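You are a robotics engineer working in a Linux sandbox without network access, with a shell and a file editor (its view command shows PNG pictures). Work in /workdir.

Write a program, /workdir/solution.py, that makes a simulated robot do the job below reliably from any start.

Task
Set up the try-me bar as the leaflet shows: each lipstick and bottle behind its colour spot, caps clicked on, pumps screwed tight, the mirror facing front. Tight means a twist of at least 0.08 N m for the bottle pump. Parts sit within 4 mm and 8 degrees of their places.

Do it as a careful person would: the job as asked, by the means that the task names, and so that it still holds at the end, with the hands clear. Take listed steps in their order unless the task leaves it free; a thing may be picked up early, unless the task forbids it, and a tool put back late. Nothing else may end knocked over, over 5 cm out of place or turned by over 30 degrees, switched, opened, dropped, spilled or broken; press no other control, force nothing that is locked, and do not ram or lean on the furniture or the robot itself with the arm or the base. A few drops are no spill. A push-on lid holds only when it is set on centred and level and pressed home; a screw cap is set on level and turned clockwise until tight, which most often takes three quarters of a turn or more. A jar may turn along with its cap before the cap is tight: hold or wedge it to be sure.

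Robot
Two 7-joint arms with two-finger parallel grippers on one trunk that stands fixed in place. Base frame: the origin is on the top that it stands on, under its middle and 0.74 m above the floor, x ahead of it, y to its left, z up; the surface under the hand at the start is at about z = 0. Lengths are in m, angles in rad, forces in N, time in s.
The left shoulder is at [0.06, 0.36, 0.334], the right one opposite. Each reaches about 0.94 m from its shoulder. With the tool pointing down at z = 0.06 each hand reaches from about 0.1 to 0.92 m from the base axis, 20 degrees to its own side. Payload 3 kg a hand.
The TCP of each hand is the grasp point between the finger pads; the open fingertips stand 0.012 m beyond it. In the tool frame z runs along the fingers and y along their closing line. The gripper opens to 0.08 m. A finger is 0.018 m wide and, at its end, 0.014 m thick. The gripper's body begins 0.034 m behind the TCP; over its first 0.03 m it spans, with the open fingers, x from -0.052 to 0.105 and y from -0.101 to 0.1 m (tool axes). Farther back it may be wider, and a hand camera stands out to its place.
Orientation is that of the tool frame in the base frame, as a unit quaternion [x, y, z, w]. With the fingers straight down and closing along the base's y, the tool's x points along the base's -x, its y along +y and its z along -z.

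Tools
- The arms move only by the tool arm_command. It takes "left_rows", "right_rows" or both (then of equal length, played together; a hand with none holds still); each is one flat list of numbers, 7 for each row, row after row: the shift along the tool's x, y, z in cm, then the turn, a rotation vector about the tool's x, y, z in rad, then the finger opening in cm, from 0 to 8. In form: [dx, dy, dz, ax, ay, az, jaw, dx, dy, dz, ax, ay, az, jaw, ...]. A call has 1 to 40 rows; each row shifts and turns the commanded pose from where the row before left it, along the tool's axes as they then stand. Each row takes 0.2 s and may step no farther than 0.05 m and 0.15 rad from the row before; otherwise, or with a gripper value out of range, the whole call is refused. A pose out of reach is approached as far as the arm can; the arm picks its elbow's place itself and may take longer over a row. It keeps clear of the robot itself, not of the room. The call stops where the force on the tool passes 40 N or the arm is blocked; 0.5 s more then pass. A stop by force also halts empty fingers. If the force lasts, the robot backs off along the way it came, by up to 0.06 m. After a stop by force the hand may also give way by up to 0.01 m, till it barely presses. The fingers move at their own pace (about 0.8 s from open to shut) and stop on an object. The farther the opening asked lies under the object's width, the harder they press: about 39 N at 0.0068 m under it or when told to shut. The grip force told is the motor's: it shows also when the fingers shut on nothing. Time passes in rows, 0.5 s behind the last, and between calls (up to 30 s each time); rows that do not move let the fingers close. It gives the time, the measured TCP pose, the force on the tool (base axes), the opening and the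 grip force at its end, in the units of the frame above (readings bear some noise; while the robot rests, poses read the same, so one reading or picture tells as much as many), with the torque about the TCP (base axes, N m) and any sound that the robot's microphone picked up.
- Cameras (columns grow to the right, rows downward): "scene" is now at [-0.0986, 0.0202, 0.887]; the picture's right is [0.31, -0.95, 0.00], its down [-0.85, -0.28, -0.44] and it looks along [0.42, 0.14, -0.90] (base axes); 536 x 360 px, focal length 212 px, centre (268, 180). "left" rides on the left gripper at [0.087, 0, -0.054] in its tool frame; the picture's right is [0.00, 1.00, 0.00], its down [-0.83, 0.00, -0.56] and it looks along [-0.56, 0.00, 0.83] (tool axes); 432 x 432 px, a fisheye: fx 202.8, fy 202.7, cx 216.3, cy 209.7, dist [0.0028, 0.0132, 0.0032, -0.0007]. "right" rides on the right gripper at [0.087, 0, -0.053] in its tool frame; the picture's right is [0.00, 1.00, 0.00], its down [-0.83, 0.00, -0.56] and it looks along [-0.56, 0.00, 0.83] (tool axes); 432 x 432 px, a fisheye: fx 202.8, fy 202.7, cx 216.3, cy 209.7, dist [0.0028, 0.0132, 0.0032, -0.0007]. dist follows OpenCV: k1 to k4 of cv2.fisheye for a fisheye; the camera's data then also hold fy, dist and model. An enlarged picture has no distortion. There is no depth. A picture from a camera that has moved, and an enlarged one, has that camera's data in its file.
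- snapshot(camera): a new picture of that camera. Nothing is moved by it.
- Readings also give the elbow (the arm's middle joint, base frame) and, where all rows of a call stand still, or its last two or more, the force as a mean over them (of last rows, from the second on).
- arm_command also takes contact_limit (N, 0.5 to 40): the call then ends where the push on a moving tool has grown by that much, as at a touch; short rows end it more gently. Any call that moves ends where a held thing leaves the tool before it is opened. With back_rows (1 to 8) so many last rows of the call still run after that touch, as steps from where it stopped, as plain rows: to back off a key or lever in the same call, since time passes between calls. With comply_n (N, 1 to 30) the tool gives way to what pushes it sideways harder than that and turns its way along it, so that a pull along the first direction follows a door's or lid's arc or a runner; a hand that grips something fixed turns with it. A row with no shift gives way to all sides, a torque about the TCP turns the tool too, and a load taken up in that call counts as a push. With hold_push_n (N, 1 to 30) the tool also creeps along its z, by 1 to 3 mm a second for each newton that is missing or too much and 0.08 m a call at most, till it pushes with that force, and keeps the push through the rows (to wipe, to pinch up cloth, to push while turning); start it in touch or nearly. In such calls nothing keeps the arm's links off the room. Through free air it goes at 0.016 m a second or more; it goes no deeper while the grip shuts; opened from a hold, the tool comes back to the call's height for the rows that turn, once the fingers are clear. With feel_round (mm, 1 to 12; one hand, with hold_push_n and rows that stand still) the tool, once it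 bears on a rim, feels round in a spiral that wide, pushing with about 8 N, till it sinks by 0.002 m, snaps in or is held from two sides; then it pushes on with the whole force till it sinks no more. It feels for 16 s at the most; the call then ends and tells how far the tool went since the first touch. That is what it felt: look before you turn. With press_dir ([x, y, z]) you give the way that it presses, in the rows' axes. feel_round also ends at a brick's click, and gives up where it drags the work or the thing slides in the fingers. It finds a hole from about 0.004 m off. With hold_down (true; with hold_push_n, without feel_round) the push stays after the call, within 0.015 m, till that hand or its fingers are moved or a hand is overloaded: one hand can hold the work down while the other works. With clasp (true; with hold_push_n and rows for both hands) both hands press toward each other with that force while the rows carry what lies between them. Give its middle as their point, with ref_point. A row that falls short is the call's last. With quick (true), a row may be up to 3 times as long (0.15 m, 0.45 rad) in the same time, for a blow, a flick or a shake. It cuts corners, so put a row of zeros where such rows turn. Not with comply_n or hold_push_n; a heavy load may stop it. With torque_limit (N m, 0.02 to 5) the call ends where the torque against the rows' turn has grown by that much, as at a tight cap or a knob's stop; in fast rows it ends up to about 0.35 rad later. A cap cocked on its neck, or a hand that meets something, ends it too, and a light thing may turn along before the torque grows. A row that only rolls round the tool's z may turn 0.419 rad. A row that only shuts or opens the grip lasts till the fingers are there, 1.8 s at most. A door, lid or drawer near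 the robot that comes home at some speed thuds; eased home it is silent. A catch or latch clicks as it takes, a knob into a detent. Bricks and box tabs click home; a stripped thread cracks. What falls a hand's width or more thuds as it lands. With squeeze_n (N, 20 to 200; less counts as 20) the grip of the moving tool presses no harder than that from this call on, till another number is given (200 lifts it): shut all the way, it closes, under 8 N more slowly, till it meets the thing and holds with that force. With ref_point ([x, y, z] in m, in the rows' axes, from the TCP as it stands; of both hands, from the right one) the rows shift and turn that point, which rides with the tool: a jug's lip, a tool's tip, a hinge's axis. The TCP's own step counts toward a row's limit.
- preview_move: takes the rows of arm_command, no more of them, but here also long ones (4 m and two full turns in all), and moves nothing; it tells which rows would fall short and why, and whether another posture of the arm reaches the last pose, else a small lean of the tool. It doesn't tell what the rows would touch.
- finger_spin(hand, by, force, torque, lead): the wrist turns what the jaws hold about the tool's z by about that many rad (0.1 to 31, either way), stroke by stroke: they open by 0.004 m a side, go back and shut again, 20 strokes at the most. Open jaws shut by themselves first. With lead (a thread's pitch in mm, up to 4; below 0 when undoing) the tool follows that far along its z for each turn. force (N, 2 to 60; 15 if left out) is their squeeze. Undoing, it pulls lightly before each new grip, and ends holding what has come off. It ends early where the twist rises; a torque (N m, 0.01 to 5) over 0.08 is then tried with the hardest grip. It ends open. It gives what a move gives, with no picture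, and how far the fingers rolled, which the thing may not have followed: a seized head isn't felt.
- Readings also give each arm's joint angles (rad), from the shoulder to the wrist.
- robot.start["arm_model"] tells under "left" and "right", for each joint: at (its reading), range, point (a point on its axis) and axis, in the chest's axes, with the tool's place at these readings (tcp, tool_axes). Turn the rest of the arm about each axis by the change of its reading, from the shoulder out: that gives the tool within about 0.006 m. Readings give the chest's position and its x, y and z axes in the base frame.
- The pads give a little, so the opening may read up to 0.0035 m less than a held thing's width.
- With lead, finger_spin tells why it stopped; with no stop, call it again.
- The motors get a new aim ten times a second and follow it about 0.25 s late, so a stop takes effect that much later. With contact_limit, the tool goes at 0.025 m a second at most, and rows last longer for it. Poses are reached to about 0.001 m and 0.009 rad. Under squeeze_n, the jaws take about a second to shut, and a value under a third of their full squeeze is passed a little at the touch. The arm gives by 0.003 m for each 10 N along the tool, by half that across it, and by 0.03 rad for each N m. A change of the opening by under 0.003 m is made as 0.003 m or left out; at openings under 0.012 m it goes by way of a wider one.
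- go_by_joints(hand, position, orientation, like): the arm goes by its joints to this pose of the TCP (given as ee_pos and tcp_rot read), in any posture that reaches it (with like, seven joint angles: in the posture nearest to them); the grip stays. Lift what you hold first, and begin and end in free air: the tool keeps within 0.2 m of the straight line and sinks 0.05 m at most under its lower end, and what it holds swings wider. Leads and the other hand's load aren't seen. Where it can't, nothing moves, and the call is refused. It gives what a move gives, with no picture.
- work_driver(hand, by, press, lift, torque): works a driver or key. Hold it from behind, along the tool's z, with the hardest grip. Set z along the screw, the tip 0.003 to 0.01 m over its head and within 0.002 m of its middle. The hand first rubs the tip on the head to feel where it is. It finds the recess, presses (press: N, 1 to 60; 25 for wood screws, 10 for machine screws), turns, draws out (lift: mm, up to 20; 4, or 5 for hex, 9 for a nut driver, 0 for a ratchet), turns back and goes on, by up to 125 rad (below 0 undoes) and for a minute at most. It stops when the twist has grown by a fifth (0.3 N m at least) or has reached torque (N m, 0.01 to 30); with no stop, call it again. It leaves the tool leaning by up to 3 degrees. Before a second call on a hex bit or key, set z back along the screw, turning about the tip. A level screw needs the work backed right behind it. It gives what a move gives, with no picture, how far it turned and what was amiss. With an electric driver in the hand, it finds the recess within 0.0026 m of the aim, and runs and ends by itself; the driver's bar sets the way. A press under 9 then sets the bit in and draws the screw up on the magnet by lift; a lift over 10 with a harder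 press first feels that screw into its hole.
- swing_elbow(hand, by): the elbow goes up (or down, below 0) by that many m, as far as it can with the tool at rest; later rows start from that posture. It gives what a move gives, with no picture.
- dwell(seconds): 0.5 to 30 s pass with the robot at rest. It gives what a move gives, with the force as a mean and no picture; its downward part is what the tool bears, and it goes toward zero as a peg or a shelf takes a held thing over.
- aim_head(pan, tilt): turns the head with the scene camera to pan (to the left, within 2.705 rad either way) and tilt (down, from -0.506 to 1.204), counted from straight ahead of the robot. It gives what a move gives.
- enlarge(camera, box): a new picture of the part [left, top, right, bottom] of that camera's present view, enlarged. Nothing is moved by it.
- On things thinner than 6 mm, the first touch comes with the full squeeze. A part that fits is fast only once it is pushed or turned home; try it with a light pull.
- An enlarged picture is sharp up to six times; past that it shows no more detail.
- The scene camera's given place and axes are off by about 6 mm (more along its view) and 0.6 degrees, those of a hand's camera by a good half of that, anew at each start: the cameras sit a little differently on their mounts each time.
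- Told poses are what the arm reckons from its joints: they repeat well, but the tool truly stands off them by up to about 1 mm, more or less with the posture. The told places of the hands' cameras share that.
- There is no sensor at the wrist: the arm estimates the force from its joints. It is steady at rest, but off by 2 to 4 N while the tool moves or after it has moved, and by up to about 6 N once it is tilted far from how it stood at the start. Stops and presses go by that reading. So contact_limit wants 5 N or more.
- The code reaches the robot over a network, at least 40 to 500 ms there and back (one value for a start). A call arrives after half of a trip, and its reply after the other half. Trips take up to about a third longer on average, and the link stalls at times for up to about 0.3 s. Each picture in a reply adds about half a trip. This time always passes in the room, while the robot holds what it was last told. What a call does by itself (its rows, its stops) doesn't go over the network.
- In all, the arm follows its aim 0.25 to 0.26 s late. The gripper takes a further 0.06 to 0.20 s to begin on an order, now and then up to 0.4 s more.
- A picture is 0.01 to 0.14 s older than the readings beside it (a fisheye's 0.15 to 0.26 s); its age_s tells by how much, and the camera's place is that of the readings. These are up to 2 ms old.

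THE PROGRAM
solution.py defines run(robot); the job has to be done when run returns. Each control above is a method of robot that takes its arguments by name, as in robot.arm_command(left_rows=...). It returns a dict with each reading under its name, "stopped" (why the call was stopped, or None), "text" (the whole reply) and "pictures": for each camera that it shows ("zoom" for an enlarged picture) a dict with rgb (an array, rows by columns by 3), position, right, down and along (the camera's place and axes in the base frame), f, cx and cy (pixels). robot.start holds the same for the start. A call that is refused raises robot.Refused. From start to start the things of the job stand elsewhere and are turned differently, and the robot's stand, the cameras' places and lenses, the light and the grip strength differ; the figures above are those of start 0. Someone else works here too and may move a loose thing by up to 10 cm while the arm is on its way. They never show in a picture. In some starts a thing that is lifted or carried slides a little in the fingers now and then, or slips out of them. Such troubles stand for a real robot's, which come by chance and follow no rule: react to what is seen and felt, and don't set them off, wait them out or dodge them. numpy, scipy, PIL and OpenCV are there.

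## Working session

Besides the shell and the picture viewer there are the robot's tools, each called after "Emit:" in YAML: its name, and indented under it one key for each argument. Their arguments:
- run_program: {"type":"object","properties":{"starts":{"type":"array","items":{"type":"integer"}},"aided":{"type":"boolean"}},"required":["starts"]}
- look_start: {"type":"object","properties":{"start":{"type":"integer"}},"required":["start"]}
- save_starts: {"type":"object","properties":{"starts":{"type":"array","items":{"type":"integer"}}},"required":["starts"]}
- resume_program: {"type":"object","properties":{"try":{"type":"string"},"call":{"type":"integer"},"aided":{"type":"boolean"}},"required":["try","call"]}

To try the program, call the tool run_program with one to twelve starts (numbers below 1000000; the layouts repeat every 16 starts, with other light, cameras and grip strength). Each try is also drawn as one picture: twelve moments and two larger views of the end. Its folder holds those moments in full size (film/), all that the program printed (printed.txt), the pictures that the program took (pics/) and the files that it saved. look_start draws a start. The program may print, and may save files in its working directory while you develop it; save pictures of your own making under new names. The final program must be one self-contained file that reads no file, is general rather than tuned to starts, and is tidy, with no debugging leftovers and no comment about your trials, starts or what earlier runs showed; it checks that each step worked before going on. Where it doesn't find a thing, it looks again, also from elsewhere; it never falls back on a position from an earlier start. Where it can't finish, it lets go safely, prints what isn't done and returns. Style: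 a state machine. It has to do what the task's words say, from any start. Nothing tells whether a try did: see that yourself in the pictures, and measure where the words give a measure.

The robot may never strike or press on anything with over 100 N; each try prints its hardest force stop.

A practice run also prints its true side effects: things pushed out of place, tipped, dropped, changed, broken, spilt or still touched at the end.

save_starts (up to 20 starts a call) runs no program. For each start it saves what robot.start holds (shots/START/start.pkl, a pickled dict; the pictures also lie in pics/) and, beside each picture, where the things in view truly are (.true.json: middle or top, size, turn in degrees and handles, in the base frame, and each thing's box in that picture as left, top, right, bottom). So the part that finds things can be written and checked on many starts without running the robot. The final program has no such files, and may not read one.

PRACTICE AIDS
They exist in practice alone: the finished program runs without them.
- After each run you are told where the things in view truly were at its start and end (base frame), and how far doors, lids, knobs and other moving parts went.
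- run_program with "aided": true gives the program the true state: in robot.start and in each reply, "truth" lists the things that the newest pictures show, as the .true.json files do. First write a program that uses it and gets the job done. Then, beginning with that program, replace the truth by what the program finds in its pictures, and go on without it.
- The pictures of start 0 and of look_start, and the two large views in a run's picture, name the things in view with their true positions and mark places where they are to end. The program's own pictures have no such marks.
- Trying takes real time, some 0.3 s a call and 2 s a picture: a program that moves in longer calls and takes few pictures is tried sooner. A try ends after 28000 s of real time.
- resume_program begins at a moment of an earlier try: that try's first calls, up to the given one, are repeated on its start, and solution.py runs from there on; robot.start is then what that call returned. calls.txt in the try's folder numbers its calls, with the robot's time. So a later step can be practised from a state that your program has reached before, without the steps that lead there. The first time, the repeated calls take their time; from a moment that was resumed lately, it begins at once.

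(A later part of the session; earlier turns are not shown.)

Emit:
run_program:
  starts: [93,81,83,86,87]
  aided: true

```text
start 93: the program ran to its end; ended at 2391 s after 1265 calls; force stops 0; side effects: none; picture: runs/038_start93/film.png
truly, at the start (base frame, m): try-me bar middle [0.305, 0.061, 0.016], turned -90.0 degrees; ruby tester lipstick middle [0.345, 0.367, 0.035], turned -94.0 degrees; coral tester lipstick middle [0.302, 0.312, 0.035], turned -129.0 degrees; petal tester lipstick middle [0.423, 0.26, 0.035], turned -86.0 degrees; plum tester lipstick middle [0.229, 0.271, 0.035], turned 61.0 degrees; buff tester bottle middle [0.36, -0.22, 0.037], turned -87.0 degrees; pecan tester bottle middle [0.427, -0.043, 0.037], turned -59.0 degrees; tester mirror middle [0.285, 0.478, 0.067], turned -80.0 degrees; swab pot middle [0.431, -0.157, 0.039], turned 110.0 degrees; lipstick cap middle [0.137, 0.096, 0.021], turned 89.0 degrees; lipstick cap middle [0.159, -0.009, 0.021], turned 70.0 degrees; bottle pump middle [0.259, -0.134, 0.052], turned -73.0 degrees; bottle pump middle [0.278, -0.196, 0.052], turned -73.0 degrees; try-me bar leaflet middle [0.588, 0.108, 0.133], turned -92.0 degrees; pump holder middle [0.268, -0.165, 0.028], turned -73.0 degrees; mirror rest middle [0.282, 0.477, 0.011], turned -80.0 degrees
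truly, at the end (base frame, m): try-me bar middle [0.305, 0.061, 0.016], turned -90.0 degrees; ruby tester lipstick middle [0.277, 0.16, 0.051], turned 180.0 degrees; coral tester lipstick middle [0.277, 0.094, 0.051], turned 180.0 degrees; petal tester lipstick middle [0.277, 0.028, 0.051], turned -90.0 degrees; plum tester lipstick middle [0.276, -0.038, 0.051], turned 0.0 degrees; buff tester bottle middle [0.346, 0.173, 0.047], turned -90.0 degrees; pecan tester bottle middle [0.345, 0.106, 0.047], turned -90.0 degrees; tester mirror middle [0.357, 0.024, 0.073], turned -90.0 degrees; swab pot middle [0.343, -0.052, 0.051], turned 64.0 degrees; lipstick cap middle [0.277, 0.16, 0.073], turned -5.0 degrees; lipstick cap middle [0.277, 0.028, 0.073], turned 78.0 degrees; lipstick cap middle [0.276, -0.038, 0.073], turned 78.0 degrees; lipstick cap middle [0.277, 0.094, 0.073], turned -64.0 degrees; bottle pump middle [0.345, 0.106, 0.074], turned 165.0 degrees; bottle pump middle [0.346, 0.173, 0.074], turned 135.0 degrees; shipping label middle [0.17, 0.74, 0.075], turned -90.0 degrees
DROP pecan bottle row end pec.bot[349. 236.  18.]/90
carry: lost
DROP mirror row wall tes.mir[556. 430.   3.]/90
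carry: lost
DROP petal lipstick row base pet.lip[ 111. -122.   10.]/90
carry: lost
DROP coral lipstick row front cor.lip[207. -28.  10.]/90
carry: lost
Not done: pump of the buff bottle, pump of the pecan bottle

start 81: the program ran to its end; ended at 2548 s after 1290 calls; force stops 0; side effects: none; picture: runs/038_start81/film.png
truly, at the start (base frame, m): try-me bar middle [0.366, 0.098, 0.016], turned -84.0 degrees; ruby tester lipstick middle [0.382, 0.364, 0.035], turned -84.0 degrees; coral tester lipstick middle [0.287, 0.307, 0.035], turned -119.0 degrees; petal tester lipstick middle [0.391, 0.298, 0.035], turned -73.0 degrees; plum tester lipstick middle [0.259, 0.361, 0.035], turned -73.0 degrees; buff tester bottle middle [0.354, -0.248, 0.037], turned -114.0 degrees; pecan tester bottle middle [0.389, -0.18, 0.037], turned -83.0 degrees; tester mirror middle [0.315, 0.497, 0.067], turned -121.0 degrees; swab pot middle [0.514, -0.15, 0.039], turned 26.0 degrees; lipstick cap middle [0.182, 0.128, 0.021], turned 80.0 degrees; lipstick cap middle [0.204, 0.047, 0.021], turned 81.0 degrees; lipstick cap middle [0.245, 0.03, 0.021], turned 93.0 degrees; lipstick cap middle [0.185, -0.014, 0.021], turned 86.0 degrees; bottle pump middle [0.203, -0.122, 0.052], turned -71.0 degrees; bottle pump middle [0.224, -0.182, 0.052], turned -71.0 degrees; mirror rest middle [0.312, 0.498, 0.011], turned -121.0 degrees
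truly, at the end (base frame, m): try-me bar middle [0.366, 0.098, 0.016], turned -84.0 degrees; ruby tester lipstick middle [0.328, 0.194, 0.051], turned -174.0 degrees; coral tester lipstick middle [0.335, 0.128, 0.051], turned 96.0 degrees; petal tester lipstick middle [0.342, 0.062, 0.051], turned 6.0 degrees; plum tester lipstick middle [0.35, -0.004, 0.051], turned 97.0 degrees; buff tester bottle middle [0.395, 0.214, 0.047], turned 6.0 degrees; pecan tester bottle middle [0.401, 0.147, 0.047], turned -84.0 degrees; tester mirror middle [0.425, 0.067, 0.072], turned -84.0 degrees; swab pot middle [0.418, -0.009, 0.051], turned -13.0 degrees; lipstick cap middle [0.335, 0.128, 0.073], turned -83.0 degrees; lipstick cap middle [0.342, 0.062, 0.073], turned -68.0 degrees; lipstick cap middle [0.35, -0.004, 0.073], turned 7.0 degrees; lipstick cap middle [0.328, 0.194, 0.073], turned -43.0 degrees; bottle pump middle [0.401, 0.147, 0.074], turned 171.0 degrees; bottle pump middle [0.274, 0.133, 0.014], turned 3.0 degrees
DROP pump row front bot.pum[274. 133.  14.]/93
carry: lost
choose: the pump is not in sight, or not in reach
choose: the pump is not in sight, or not in reach
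choose: the pump is not in sight, or not in reach
DROP mirror row end tes.mir[ 418. -118.   35.]/90 bot.pum[274. 133.  14.]/93
carry: lost
reach: the hand met something beside the mirror
DROP ruby lipstick row bar rub.lip[356. -20.  42.]/90 bot.pum[274. 133.  14.]/93
carry: lost
Not done: pump of the buff bottle, pump of the pecan bottle

start 83: the program ran to its end; ended at 3122 s after 1751 calls; force stops 3, the hardest at 40 N; side effects: none; picture: runs/038_start83/film.png
truly, at the start (base frame, m): try-me bar middle [0.35, 0.051, 0.016], turned -87.0 degrees; ruby tester lipstick middle [0.242, 0.251, 0.035], turned -95.0 degrees; coral tester lipstick middle [0.2, 0.199, 0.035], turned -167.0 degrees; petal tester lipstick middle [0.291, 0.259, 0.035], turned 40.0 degrees; plum tester lipstick middle [0.274, 0.346, 0.035], turned -51.0 degrees; buff tester bottle middle [0.35, -0.312, 0.037], turned -110.0 degrees; pecan tester bottle middle [0.359, -0.146, 0.037], turned -80.0 degrees; tester mirror middle [0.392, 0.463, 0.067], turned -94.0 degrees; swab pot middle [0.544, -0.166, 0.039], turned 125.0 degrees; lipstick cap middle [0.143, 0.128, 0.021], turned 42.0 degrees; lipstick cap middle [0.216, 0.109, 0.021], turned 92.0 degrees; lipstick cap middle [0.183, 0.039, 0.021], turned 67.0 degrees; lipstick cap middle [0.203, -0.005, 0.021], turned 87.0 degrees; bottle pump middle [0.274, -0.15, 0.052], turned -87.0 degrees; bottle pump middle [0.278, -0.214, 0.052], turned -87.0 degrees; try-me bar leaflet middle [0.566, 0.129, 0.133], turned -88.0 degrees
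truly, at the end (base frame, m): try-me bar middle [0.35, 0.051, 0.016], turned -87.0 degrees; ruby tester lipstick middle [0.318, 0.148, 0.051], turned -177.0 degrees; coral tester lipstick middle [0.32, 0.083, 0.051], turned 93.0 degrees; petal tester lipstick middle [0.324, 0.017, 0.051], turned -87.0 degrees; plum tester lipstick middle [0.327, -0.049, 0.051], turned 93.0 degrees; buff tester bottle middle [0.385, 0.165, 0.047], turned -87.0 degrees; pecan tester bottle middle [0.387, 0.099, 0.047], turned -178.0 degrees; tester mirror middle [0.403, 0.017, 0.073], turned -87.0 degrees; swab pot middle [0.395, -0.06, 0.051], turned 68.0 degrees; lipstick cap middle [0.318, 0.148, 0.073], turned -59.0 degrees; lipstick cap middle [0.324, 0.017, 0.073], turned 62.0 degrees; lipstick cap middle [0.32, 0.083, 0.073], turned -83.0 degrees; lipstick cap middle [0.327, -0.049, 0.073], turned -47.0 degrees; bottle pump middle [0.385, 0.165, 0.074], turned 33.0 degrees; bottle pump middle [0.453, 0.368, 0.014], turned 168.0 degrees; shipping label middle [0.17, 0.69, 0.075], turned -90.0 degrees
DROP pecan bottle row gap pec.bot[455. -34.  18.]/90
carry: lost
carry: the right hand has lost what it held
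DROP pump row end bot.pum[447. 350.  14.]/93
carry: lost
inspect: the pump is not where it was put
inspect: the pump is not where it was put
choose: the pump is not in sight, or not in reach
choose: the pump is not in sight, or not in reach
choose: the pump is not in sight, or not in reach
choose: the pump is not in sight, or not in reach
inspect: the pump is not where it was put
inspect: the pump is not where it was put
choose: the pump is not in sight, or not in reach
DROP plum lipstick row end bot.pum[453. 368.  14.]/94
carry: lost
Not done: pump of the buff bottle, pump of the pecan bottle

start 86: the program ran to its end; ended at 1293 s after 707 calls; force stops 0; side effects: none; picture: runs/038_start86/film.png
truly, at the start (base frame, m): try-me bar middle [0.382, 0.073, 0.016], turned -78.0 degrees; ruby tester lipstick middle [0.482, 0.341, 0.035], turned -90.0 degrees; coral tester lipstick middle [0.302, 0.306, 0.035], turned -103.0 degrees; petal tester lipstick middle [0.355, 0.327, 0.035], turned -107.0 degrees; plum tester lipstick middle [0.229, 0.253, 0.035], turned -43.0 degrees; buff tester bottle middle [0.438, -0.183, 0.037], turned -11.0 degrees; pecan tester bottle middle [0.437, -0.122, 0.037], turned -82.0 degrees; tester mirror middle [0.393, 0.485, 0.067], turned -57.0 degrees; swab pot middle [0.556, -0.183, 0.039], turned 88.0 degrees; lipstick cap middle [0.193, 0.102, 0.021], turned 28.0 degrees; lipstick cap middle [0.216, 0.177, 0.021], turned 35.0 degrees; lipstick cap middle [0.238, 0.028, 0.021], turned 73.0 degrees; bottle pump middle [0.357, -0.185, 0.052], turned -96.0 degrees; bottle pump middle [0.35, -0.248, 0.052], turned -96.0 degrees; try-me bar leaflet middle [0.642, 0.122, 0.133], turned -90.0 degrees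; broad security case middle [0.445, -0.34, 0.038], turned -86.0 degrees
truly, at the end (base frame, m): try-me bar middle [0.382, 0.073, 0.016], turned -78.0 degrees; ruby tester lipstick middle [0.482, 0.341, 0.035], turned -90.0 degrees; coral tester lipstick middle [0.302, 0.306, 0.035], turned -103.0 degrees; petal tester lipstick middle [0.288, -0.082, 0.01], turned -144.0 degrees; plum tester lipstick middle [0.229, 0.253, 0.035], turned -43.0 degrees; buff tester bottle middle [0.397, 0.191, 0.047], turned 102.0 degrees; pecan tester bottle middle [0.411, 0.126, 0.047], turned -168.0 degrees; tester mirror middle [0.441, 0.049, 0.073], turned -78.0 degrees; swab pot middle [0.445, -0.028, 0.051], turned -179.0 degrees; bottle pump middle [0.411, 0.126, 0.074], turned 177.0 degrees; bottle pump middle [0.397, 0.191, 0.074], turned -3.0 degrees; pump holder middle [0.354, -0.216, 0.028], turned -96.0 degrees; try-me bar leaflet middle [0.642, 0.122, 0.133], turned -90.0 degrees; tall security case middle [0.335, -0.36, 0.054], turned -84.0 degrees; broad security case middle [0.445, -0.34, 0.038], turned -86.0 degrees
DROP pecan bottle row gap pec.bot[506.  69.  18.]/90
carry: lost
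DROP swab pot row wall swa.pot[ 629. -239.   18.]/90
carry: lost
DROP petal lipstick row bar pet.lip[288. -82.  10.]/90
carry: lost
survey: the left arm did not get there (out of reach)
survey: the left arm did not get there (out of reach)
survey: the left arm did not get there (out of reach)
survey: the left arm did not get there (out of reach)
survey: the left arm did not get there (out of reach)
survey: the left arm did not get there (out of reach)
survey: the left arm did not get there (out of reach)
survey: the left arm did not get there (out of reach)
survey: the left arm did not get there (out of reach)
survey: the left arm did not get there (out of reach)
survey: the left arm did not get there (out of reach)
survey: the left arm did not get there (out of reach)
survey: the left arm did not get there (out of reach)
survey: the left arm did not get there (out of reach)
survey: the left arm did not get there (out of reach)
survey: the left arm did not get there (out of reach)
survey: the left arm did not get there (out of reach)
survey: the left arm did not get there (out of reach)
survey: the left arm did not get there (out of reach)
survey: the left arm did not get there (out of reach)
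survey: the left arm did not get there (out of reach)
survey: the left arm did not get there (out of reach)
survey: the left arm did not get there (out of reach)
survey: the left arm did not get there (out of reach)
survey: the left arm did not get there (out of reach)
survey: the left arm did not get there (out of reach)
survey: the left arm did not get there (out of reach)
survey: the left arm did not get there (out of reach)
finish: the left arm did not get there (out of reach)
Not done: pump of the buff bottle, pump of the pecan bottle, ruby lipstick, coral lipstick, petal lipstick, plum lipstick, cap of the ruby lipstick, cap of the coral lipstick, cap of the petal lipstick, cap of the plum lipstick

start 87: the program ran to its end; ended at 3270 s after 1696 calls; force stops 0; side effects: none; picture: runs/038_start87/film.png
truly, at the start (base frame, m): try-me bar middle [0.36, -0.032, 0.016], turned -93.0 degrees; ruby tester lipstick middle [0.444, 0.254, 0.035], turned -82.0 degrees; coral tester lipstick middle [0.197, 0.046, 0.035], turned -88.0 degrees; petal tester lipstick middle [0.323, 0.151, 0.035], turned -119.0 degrees; plum tester lipstick middle [0.233, 0.241, 0.035], turned -39.0 degrees; buff tester bottle middle [0.41, -0.38, 0.037], turned -107.0 degrees; pecan tester bottle middle [0.415, -0.242, 0.037], turned -67.0 degrees; tester mirror middle [0.36, 0.324, 0.067], turned -113.0 degrees; swab pot middle [0.536, -0.282, 0.039], turned 107.0 degrees; lipstick cap middle [0.247, 0.054, 0.021], turned -89.0 degrees; lipstick cap middle [0.229, -0.031, 0.021], turned 72.0 degrees; lipstick cap middle [0.316, -0.223, 0.021], turned 68.0 degrees; lipstick cap middle [0.167, -0.128, 0.021], turned 70.0 degrees; bottle pump middle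 [0.332, -0.325, 0.052], turned -112.0 degrees; bottle pump middle [0.308, -0.384, 0.052], turned -112.0 degrees; try-me bar leaflet middle [0.582, -0.016, 0.133], turned -90.0 degrees
truly, at the end (base frame, m): try-me bar middle [0.36, -0.032, 0.016], turned -93.0 degrees; ruby tester lipstick middle [0.338, 0.068, 0.051], turned -3.0 degrees; coral tester lipstick middle [0.335, 0.002, 0.051], turned -3.0 degrees; petal tester lipstick middle [0.331, -0.063, 0.051], turned -3.0 degrees; plum tester lipstick middle [0.327, -0.13, 0.051], turned 177.0 degrees; buff tester bottle middle [0.407, 0.077, 0.047], turned 87.0 degrees; pecan tester bottle middle [0.403, 0.011, 0.047], turned -93.0 degrees; tester mirror middle [0.407, -0.072, 0.073], turned -93.0 degrees; swab pot middle [0.394, -0.147, 0.051], turned 59.0 degrees; lipstick cap middle [0.335, 0.002, 0.073], turned -80.0 degrees; lipstick cap middle [0.331, -0.063, 0.073], turned 67.0 degrees; lipstick cap middle [0.338, 0.068, 0.073], turned 116.0 degrees; lipstick cap middle [0.066, 0.1, 0.01], turned -68.0 degrees; bottle pump middle [0.407, 0.077, 0.074], turned 147.0 degrees; bottle pump middle [0.403, 0.011, 0.074], turned -153.0 degrees
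truly, parts that move: shipping carton back top flap turns from 90 (shut) to 0 (open) degrees: 0 at the start, 0 to 0 on the way, 0 at the end
DROP buff bottle row end buf.bot[395. 208.  18.]/90
carry: lost
DROP petal lipstick row end pet.lip[ 231. -217.   10.]/90 lip.cap[ 335. -237.   11.]/90
carry: lost
carry: the left hand has lost what it held
DROP coral lipstick row end cor.lip[ 258. -212.   10.]/90
carry: lost
reach: the cap is not where it should be
DROP cap row base lip.cap[68. 96. 11.]/90
carry: lost
examine: it found no way there; nothing moved
grip: the fingers did not close on the cap
examine: it found no way there; nothing moved
examine: it found no way there; nothing moved
examine: it found no way there; nothing moved
examine: it found no way there; nothing moved
reach: the cap is not where it should be
survey: it found no way there; nothing moved
survey: it found no way there; nothing moved
survey: it found no way there; nothing moved
survey: it found no way there; nothing moved
survey: it found no way there; nothing moved
survey: it found no way there; nothing moved
survey: it found no way there; nothing moved
survey: it found no way there; nothing moved
survey: it found no way there; nothing moved
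survey: it found no way there; nothing moved
survey: it found no way there; nothing moved
survey: it found no way there; nothing moved
survey: it found no way there; nothing moved
survey: it found no way there; nothing moved
survey: it found no way there; nothing moved
survey: it found no way there; nothing moved
survey: it found no way there; nothing moved
survey: it found no way there; nothing moved
finish: it found no way there; nothing moved
Not done: pump of the buff bottle, pump of the pecan bottle, cap of the plum lipstick
```

```bash
cd /workdir; grep -n -m1 -B14 -A8 "survey: the left" runs/038_start86/detail.txt | cut -c1-200; tail -45 runs/038_start86/calls.txt | head -20| tr '\n' ';'; echo; grep -n -B4 -A1 "found no way" runs/038_start87/detail.txt | grep -v seen | cut -c1-170 | head -50; grep -n "UNREACH\|PREVIEW" runs/038_start87/detail.txt | cut -c1-300 | tail -8
```

```text
173-  seen#133 mirror 0.82
174-== t=1209.1 petal lipstick->petal lipstick left cost 4.9 h41 tilt-12 w20 at [355. 327.] cpu 1.7
175-  close#135 reach share 0.87 [ 1.8  0.  -0.4][-0.5 -0.  -2.3]
176-    t=1232.8 l {'contact': 6} p=[357.1 325.9  42. ] F=[1.2, -0.6, 0.2] o=29.8/0.1  
177-    t=1237.8 l {'squeeze': 200} p=[356.4 326.1  40.7] F=[0.7, -0.6, -1.2] o=18.9/43.1  
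178-  grip#136 [-1.   0.1 -0.1][-0.  0. -0.]
179-    t=1247.0 l {'squeeze': 200} p=[355.5 -60.9  89.2] F=[-0.4, 1.7, -1.3] o=49.9/0.1  
180-    t=1250.5 r {'seconds': 3} p=[  46.1 -839.3  449.5] F=[0.6, 0.8, 0.2] o=60.1/0.1  
181-PRINT DROP petal lipstick row bar pet.lip[288. -82.  10.]/90
182-PRINT carry: lost
183-    t=1252.4 l {'squeeze': 200} p=[355.5 -60.9  89.2] F=[-0.5, 1.6, -1.2] o=0.0/21.7  
184-    t=1253.6 l {'squeeze': 200} p=[355.5 -60.9  89.1] F=[-0.5, 1.6, -1.3] o=9.9/0.1  
185-    t=1257.0 l {'squeeze': 200} p=[355.6 -59.8 201.8] F=[-2.2, 2.8, -3.8] o=80.0/0.0  
186-survey t=1259.5 wall 0.736 bar[381  73] lea[545 122] pec[410 126] buf[396 191] rub[481 340] cor[301 305] pet LOST plu[228 252] pum[ 353 -215] pum[396 191] pum[410 126] mir[439  48] mir[390 482] sw
187:PRINT survey: the left arm did not get there (out of reach)
188-survey t=1260.7 wall 0.736 bar[381  73] lea[545 122] pec[410 126] buf[396 191] rub[481 340] cor[301 305] pet LOST plu[228 252] pum[ 353 -215] pum[396 191] pum[410 126] mir[439  48] mir[390 482] sw
189-PRINT survey: the left arm did not get there (out of reach)
190-survey t=1261.8 wall 0.736 bar[381  73] lea[545 122] pec[410 126] buf[396 191] rub[481 340] cor[301 305] pet LOST plu[228 252] pum[ 353 -215] pum[396 191] pum[410 126] mir[439  48] mir[390 482] sw
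191-PRINT survey: the left arm did not get there (out of reach)
192-survey t=1263.1 wall 0.736 bar[381  73] lea[545 122] pec[410 126] buf[396 191] rub[481 340] cor[301 305] pet LOST plu[228 252] pum[ 353 -215] pum[396 191] pum[410 126] mir[439  48] mir[390 482] sw
193-PRINT survey: the left arm did not get there (out of reach)
194-survey t=1264.2 wall 0.736 bar[381  73] lea[545 122] pec[410 126] buf[396 191] rub[481 340] cor[301 305] pet LOST plu[228 252] pum[ 353 -215] pum[396 191] pum[410 126] mir[439  48] mir[390 482] sw
195-PRINT survey: the left arm did not get there (out of reach)
663 1233.8 s arm_command;664 1234.6 s arm_command;665 1235.3 s arm_command;666 1236.2 s arm_command;667 1237.8 s arm_command;668 1237.9 s enlarge;669 1245.6 s arm_command;670 1247.0 s arm_command;671 1250.5 s dwell;672 1250.6 s snapshot;673 1250.7 s snapshot;674 1250.8 s snapshot;675 1252.4 s arm_command;676 1253.6 s arm_command;677 1255.4 s arm_command;678 1257.0 s arm_command;679 1259.5 s arm_command;680 1260.7 s arm_command;681 1261.8 s arm_command;682 1263.1 s arm_command;
444-survey t=2650.2 wall 0.735 bar[359 -33] lea[484 -16] pec[401  10] buf[405  76] cap[336  67] cap[333   1] cap[329 -64] plu[ 326 -130] pum[ 319 -355] pum[401  10] pum[4
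445:PRINT examine: it found no way there; nothing moved
--
486-survey t=2866.6 wall 0.735 bar[359 -33] lea[484 -16] pec[401  10] buf[405  76] cap[336  67] cap[333   1] cap[329 -64] plu[ 326 -130] pum[ 319 -355] pum[401  10] pum[4
487:PRINT examine: it found no way there; nothing moved
--
502-survey t=2960.1 wall 0.735 bar[359 -33] lea[484 -16] pec[401  10] buf[405  76] cap[336  67] cap[333   1] cap[329 -64] plu[ 326 -130] pum[ 319 -355] pum[401  10] pum[4
503:PRINT examine: it found no way there; nothing moved
--
518-survey t=3053.3 wall 0.735 bar[359 -33] lea[484 -16] pec[401  10] buf[405  76] cap[336  67] cap[333   1] cap[329 -64] plu[ 326 -130] pum[ 319 -355] pum[401  10] pum[4
519:PRINT examine: it found no way there; nothing moved
--
534-survey t=3143.8 wall 0.735 bar[359 -33] lea[484 -16] pec[401  10] buf[405  76] cap[336  67] cap[333   1] cap[329 -64] plu[ 326 -130] pum[ 319 -355] pum[401  10] pum[4
535:PRINT examine: it found no way there; nothing moved
--
557-PRINT reach: the cap is not where it should be
558-    t=3263.2 r {'squeeze': 200} p=[ 64.7  98.4 200. ] F=[-1.2, 2.5, 2.5] o=79.8/0.1  
559-    joints [-0.3  0.5  2.2  2.  -0.4  1.4  0.3]
560-survey t=3267.6 wall 0.735 bar[359 -33] lea[484 -16] pec[401  10] buf[405  76] cap[336  67] cap[333   1] cap[329 -64] plu[ 326 -130] pum[ 319 -355] pum[401  10] pum[4
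561:PRINT survey: it found no way there; nothing moved
562-    joints [-0.3  0.5  2.2  2.  -0.4  1.4  0.3]
563-survey t=3267.6 wall 0.735 bar[359 -33] lea[484 -16] pec[401  10] buf[405  76] cap[336  67] cap[333   1] cap[329 -64] plu[ 326 -130] pum[ 319 -355] pum[401  10] pum[4
564:PRINT survey: it found no way there; nothing moved
565-    joints [-0.3  0.5  2.2  2.  -0.4  1.4  0.3]
566-survey t=3267.6 wall 0.735 bar[359 -33] lea[484 -16] pec[401  10] buf[405  76] cap[336  67] cap[333   1] cap[329 -64] plu[ 326 -130] pum[ 319 -355] pum[401  10] pum[4
567:PRINT survey: it found no way there; nothing moved
568-    joints [-0.3  0.5  2.2  2.  -0.4  1.4  0.3]
569-survey t=3267.6 wall 0.735 bar[359 -33] lea[484 -16] pec[401  10] buf[405  76] cap[336  67] cap[333   1] cap[329 -64] plu[ 326 -130] pum[ 319 -355] pum[401  10] pum[4
570:PRINT survey: it found no way there; nothing moved
571-    joints [-0.3  0.5  2.2  2.  -0.4  1.4  0.3]
572-survey t=3267.6 wall 0.735 bar[359 -33] lea[484 -16] pec[401  10] buf[405  76] cap[336  67] cap[333   1] cap[329 -64] plu[ 326 -130] pum[ 319 -355] pum[401  10] pum[4
573:PRINT survey: it found no way there; nothing moved
574-    joints [-0.3  0.5  2.2  2.  -0.4  1.4  0.3]
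575-survey t=3267.6 wall 0.735 bar[359 -33] lea[484 -16] pec[401  10] buf[405  76] cap[336  67] cap[333   1] cap[329 -64] plu[ 326 -130] pum[ 319 -355] pum[401  10] pum[4
576:PRINT survey: it found no way there; nothing moved
577-    joints [-0.3  0.5  2.2  2.  -0.4  1.4  0.3]
578-survey t=3267.6 wall 0.735 bar[359 -33] lea[484 -16] pec[401  10] buf[405  76] cap[336  67] cap[333   1] cap[329 -64] plu[ 326 -130] pum[ 319 -355] pum[401  10] pum[4
579:PRINT survey: it found no way there; nothing moved
580-    joints [-0.3  0.5  2.2  2.  -0.4  1.4  0.3]
581-survey t=3267.6 wall 0.735 bar[359 -33] lea[484 -16] pec[401  10] buf[405  76] cap[336  67] cap[333   1] cap[329 -64] plu[ 326 -130] pum[ 319 -355] pum[401  10] pum[4
582:PRINT survey: it found no way there; nothing moved
583-    joints [-0.3  0.5  2.2  2.  -0.4  1.4  0.3]
584-survey t=3267.6 wall 0.735 bar[359 -33] lea[484 -16] pec[401  10] buf[405  76] cap[336  67] cap[333   1] cap[329 -64] plu[ 326 -130] pum[ 319 -355] pum[401  10] pum[4
585:PRINT survey: it found no way there; nothing moved
586-    joints [-0.3  0.5  2.2  2.  -0.4  1.4  0.3]
587-survey t=3267.6 wall 0.735 bar[359 -33] lea[484 -16] pec[401  10] buf[405  76] cap[336  67] cap[333   1] cap[329 -64] plu[ 326 -130] pum[ 319 -355] pum[401  10] pum[4
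588:PRINT survey: it found no way there; nothing moved
589-    joints [-0.3  0.5  2.2  2.  -0.4  1.4  0.3]
590-survey t=3267.6 wall 0.735 bar[359 -33] lea[484 -16] pec[401  10] buf[405  76] cap[336  67] cap[333   1] cap[329 -64] plu[ 326 -130] pum[ 319 -355] pum[401  10] pum[4
591:PRINT survey: it found no way there; nothing moved
461:  PREVIEW right hand would fall short: row 11, 12, 13, 14, 15 (row 11: the arm would meet the robot's body; short by 0.083 m and 0.0 rad; another posture of the arm reaches the last pose)
462:  UNREACHABLE right [ 0.35  0.71 -1.55] rows 22
463:  PREVIEW right hand would fall short: row 11, 12 (row 11: the arm would meet the robot's body; short by 0.083 m and 0.0 rad; another posture of the arm reaches the last pose)
464:  UNREACHABLE right [0.46 1.55 1.59] rows 12
551:  PREVIEW right hand would fall short: row 11, 12, 13, 14, 15, 16 (row 11: the arm would meet the robot's body; short by 0.01 m and 0.0 rad; another posture of the arm reaches the last pose)
552:  UNREACHABLE right [ 0.35  0.71 -1.55] rows 25
553:  PREVIEW right hand would fall short: row 11, 12, 13 (row 11: the arm would meet the robot's body; short by 0.01 m and 0.0 rad; another posture of the arm reaches the last pose)
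554:  UNREACHABLE right [0.46 1.56 2.63] rows 13
```

View /workdir/runs/038_start86/film.png

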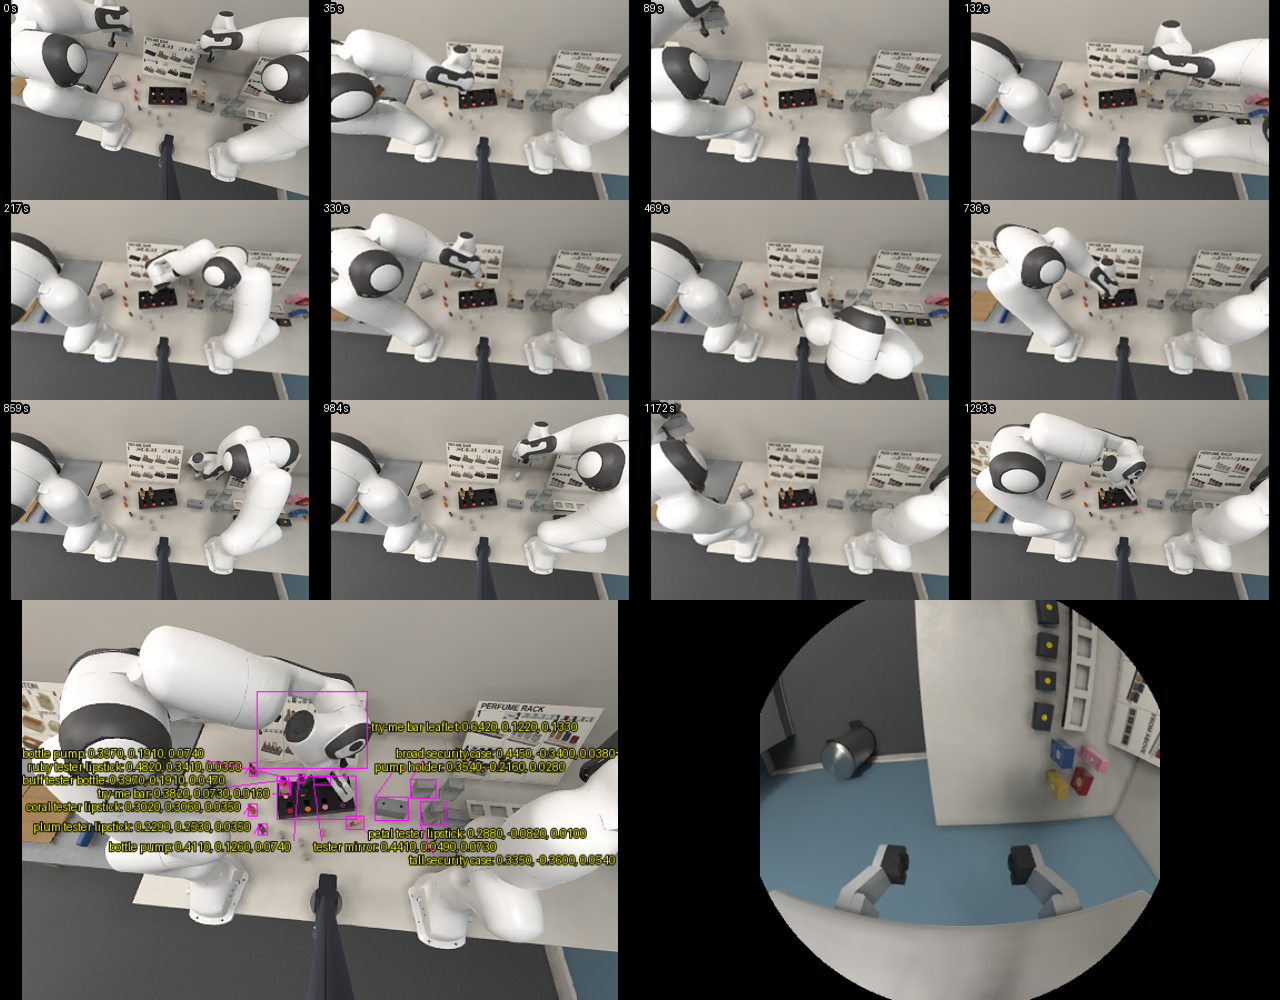

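```bash
cd /workdir; sed -n '/DROP pump/,/DROP plum/p' runs/038_start83/detail.txt | sed -E 's/survey (t=[0-9.]+).*/survey \1/; s/stopped in row.*passed its limit/STOP/; s/\(the readings.*//; s/.press_d.: \[[^]]*\]//' | grep -vE "squeeze|joints|true-nom|seen#|MOVED|TRUE|^survey" | cut -c1-170 | head -42; grep -n -A3 "round.* pump" runs/038_start81/detail.txt | cut -c1-160 | head -8; sed -n '/DROP cap/,/survey: it found/p' runs/038_start87/detail.txt | grep -E "round|^==|close|squeeze|PRINT [gr]|TRUE" | cut -c1-170
```

```text
PRINT DROP pump row end bot.pum[447. 350.  14.]/93
PRINT carry: lost
  round#102+4 pump lead [454 340  16] like 0.56 at [448.4 350.3  13.6] lean 93 axis [ 0.15 -0.99 -0.05] cpu 10
== t=840.4 pump->drag left cost 29.8 h11 tilt-22 w25 at [449. 346.] cpu 3.5 FALLEN 93 lean 15/15 to [447. 362.  13.]
  close#107 touch share 0.64 [ 1.  -0.4 -0.3][0.2 0.  0.9]
    t=872.5 l {'contact': 6} p=[455.1 335.   40.2] F=[-0.5, 1.5, -0.1] o=0.0/30.9 TOUCH 
  short 0.7
    t=875.1 l {'hold_pu': 7, } p=[454.  350.2  39.8] F=[0.1, 1.0, -1.2] o=0.0/30.9  
  round#108+4 pump lead [446 366  13] like 0.60 at [450.4 353.2  13.6] lean 93 axis [ 0.08 -1.   -0.05] cpu 10
== t=895.4 pump->drag left cost 32.6 h12 tilt-32 w25 at [451. 349.] cpu 4.0 FALLEN 93 lean 15/15 to [449. 365.  13.]
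  close#113 touch share 0.68 [ 0.9 -0.5 -0.2][ 0.2 -0.   0.7]
    t=930.2 l {'contact': 6} p=[456.2 336.7  39.7] F=[-0.5, 1.2, 0.1] o=0.0/31.7 TOUCH 
  short 0.4
    t=932.9 l {'hold_pu': 7, } p=[456.  351.8  39.7] F=[-0.1, -0.8, 5.0] o=0.0/30.4  
  round#114+4 pump lead [449 369  13] like 0.60 at [453.5 353.6  13.6] lean 93 axis [ 0.02 -1.   -0.05] cpu 9
== t=952.8 pump->drag left cost 35.7 h10 tilt-15 w25 at [454. 349.] cpu 3.7 FALLEN 93 lean 15/15 to [453. 389.  13.]
  close#119 touch share 0.67 [ 1.2 -0.4 -0.3][ 0.2 -0.   0.7]
    t=986.1 l {'contact': 6} p=[457.7 338.4  39.9] F=[0.4, 1.6, -0.2] o=0.0/30.8 TOUCH 
  short 0.4
    t=988.6 l {'hold_pu': 7, } p=[457.2 345.9  42. ] F=[0.0, 2.0, -1.9] o=0.0/0.1 STOP at 40 N 
  round#120+4 pump lead [452 393  13] like 0.30 at [455.1 358.5  13.6] lean 93 axis [-0.04 -1.   -0.05] cpu 8
PRINT inspect: the pump is not where it was put
  round#137+4 pump lead [454 335  22] like 0.60 at [454.9 354.3  13.6] lean 93 axis [-0.04 -1.   -0.05] cpu 10
== t=1115.2 pump->drag left cost 41.6 h10 tilt-12 w25 at [455. 350.] cpu 3.5 FALLEN 93 lean 15/15 to [456. 390.  13.]
  close#142 touch share 0.67 [ 0.2 -0.1 -0.1][0.2 0.  0.7]
    t=1149.8 l {'contact': 6} p=[460.4 338.1  39.9] F=[-0.2, 3.2, 0.7] o=0.0/28.0 TOUCH 
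  short 0.4
    t=1154.2 l {'hold_pu': 7, } p=[460.6 378.6  33.4] F=[0.7, -0.1, -1.4] o=0.0/28.3  
  round#143+4 pump lead [456 394  13] like 0.25 at [455.9 362.2  13.5] lean 93 axis [-0.04 -1.   -0.05] cpu 7
PRINT inspect: the pump is not where it was put
  round#160+4 pump lead [459 340  16] like 0.57 at [455.7 357.3  13.6] lean 93 axis [-0.05 -1.   -0.05] cpu 8
== t=1280.2 pump->drag left cost 42.7 h9 tilt-11 w25 at [456. 353.] cpu 3.5 FALLEN 93 lean 15/15 to [458. 393.  13.]
  close#165 touch share 0.63 [ 1.1 -0.3 -0.3][0.2 0.  0.7]
    t=1312.9 l {'contact': 6} p=[460.1 341.9  39.9] F=[-0.4, 0.8, 2.1] o=0.0/30.9 TOUCH 
  short 0.4
    t=1317.5 l {'hold_pu': 7, } p=[463.2 381.3  34.1] F=[-1.0, 1.9, 0.6] o=0.0/30.8  
  round#166+4 pump lead [457 397  13] like 0.52 at [456.6 361.1  13.6] lean 93 axis [-0.09 -0.99 -0.05] cpu 7
== t=1337.9 pump->pump of the buff bottle left cost 6.1 h14 tilt-0 w25 at [385. 164.] cpu 3.8
  close#171 reach share 0.79 [ 1.  -0.3 -0. ][0. 0. 0.]
    t=1368.5 l {'contact': 6} p=[385.1 165.6  93. ] F=[0.2, 0.7, 1.5] o=35.0/0.0  
PRINT choose: the pump is not in sight, or not in reach
  round#185+4 pump lead [459 345  10] like 0.59 at [456.6 360.7  13.6] lean 93 axis [-0.09 -0.99 -0.05] cpu 8
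74:  round#65+4 pump lead [279 120  22] like 0.67 at [274.4 133.7  13.6] lean 93 axis [ 0.09 -0.99 -0.05] cpu 10
75-  TRUE bot.pum[274. 133.  14.]/93
76-== t=580.2 cap->aside left cost 74.4 h32 tilt-0 w20 at [245.  30.] cpu 10.8
77-  close#70 reach share 0.76 [-2.5  0.4  0. ][ 0. -0.  0.]
--
116:  round#95+4 pump lead [279 120  22] like 0.65 at [274.4 133.7  13.6] lean 93 axis [ 0.09 -0.99 -0.05] cpu 10
117-  TRUE bot.pum[274. 133.  14.]/93
118-PRINT choose: the pump is not in sight, or not in reach
    t=2556.9 r {'squeeze': 25} p=[ 58.6 111.5  44.3] F=[-1.8, 2.4, 4.3] o=0.0/27.3  
    t=2558.1 r {'squeeze': 200} p=[ 58.6 111.4  44.3] F=[-1.8, 2.4, 4.2] o=10.0/0.1  
    t=2562.0 r {'squeeze': 200} p=[ 58.7 111.6 199.6] F=[-0.3, 0.8, 2.5] o=80.0/0.1  
== t=2742.5 cap->cap of the plum lipstick right cost 12.7 h32 tilt-0 w20 at [69. 97.] cpu 0.4
== t=2756.2 cap->cap of the plum lipstick right cost 15.3 h32 tilt24 w20 at [69. 97.] cpu 0.3
  close#299 reach share 0.36 [ 1.7 -0.   0.8][ 0.  0. -0.]
    t=2779.4 r {'squeeze': 25} p=[68.1 97.4 35.2] F=[0.0, 2.7, 10.1] o=0.0/5.6  
PRINT grip: the fingers did not close on the cap
    t=2781.1 r {'squeeze': 200} p=[68.2 97.4 35.4] F=[0.7, 2.1, 1.0] o=10.0/0.0  
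    t=2784.9 r {'squeeze': 200} p=[ 66.8  96.9 199.8] F=[0.0, 0.9, 1.8] o=80.0/0.0  
== t=3236.5 cap->cap of the plum lipstick right cost 14.2 h32 tilt-0 w20 at [ 64. 100.] cpu 0.4
== t=3249.7 cap->cap of the plum lipstick right cost 19.2 h40 tilt24 w20 at [ 64. 100.] cpu 2.0
  close#364 reach share 0.13 LOST
PRINT reach: the cap is not where it should be
    t=3263.2 r {'squeeze': 200} p=[ 64.7  98.4 200. ] F=[-1.2, 2.5, 2.5] o=79.8/0.1  
```

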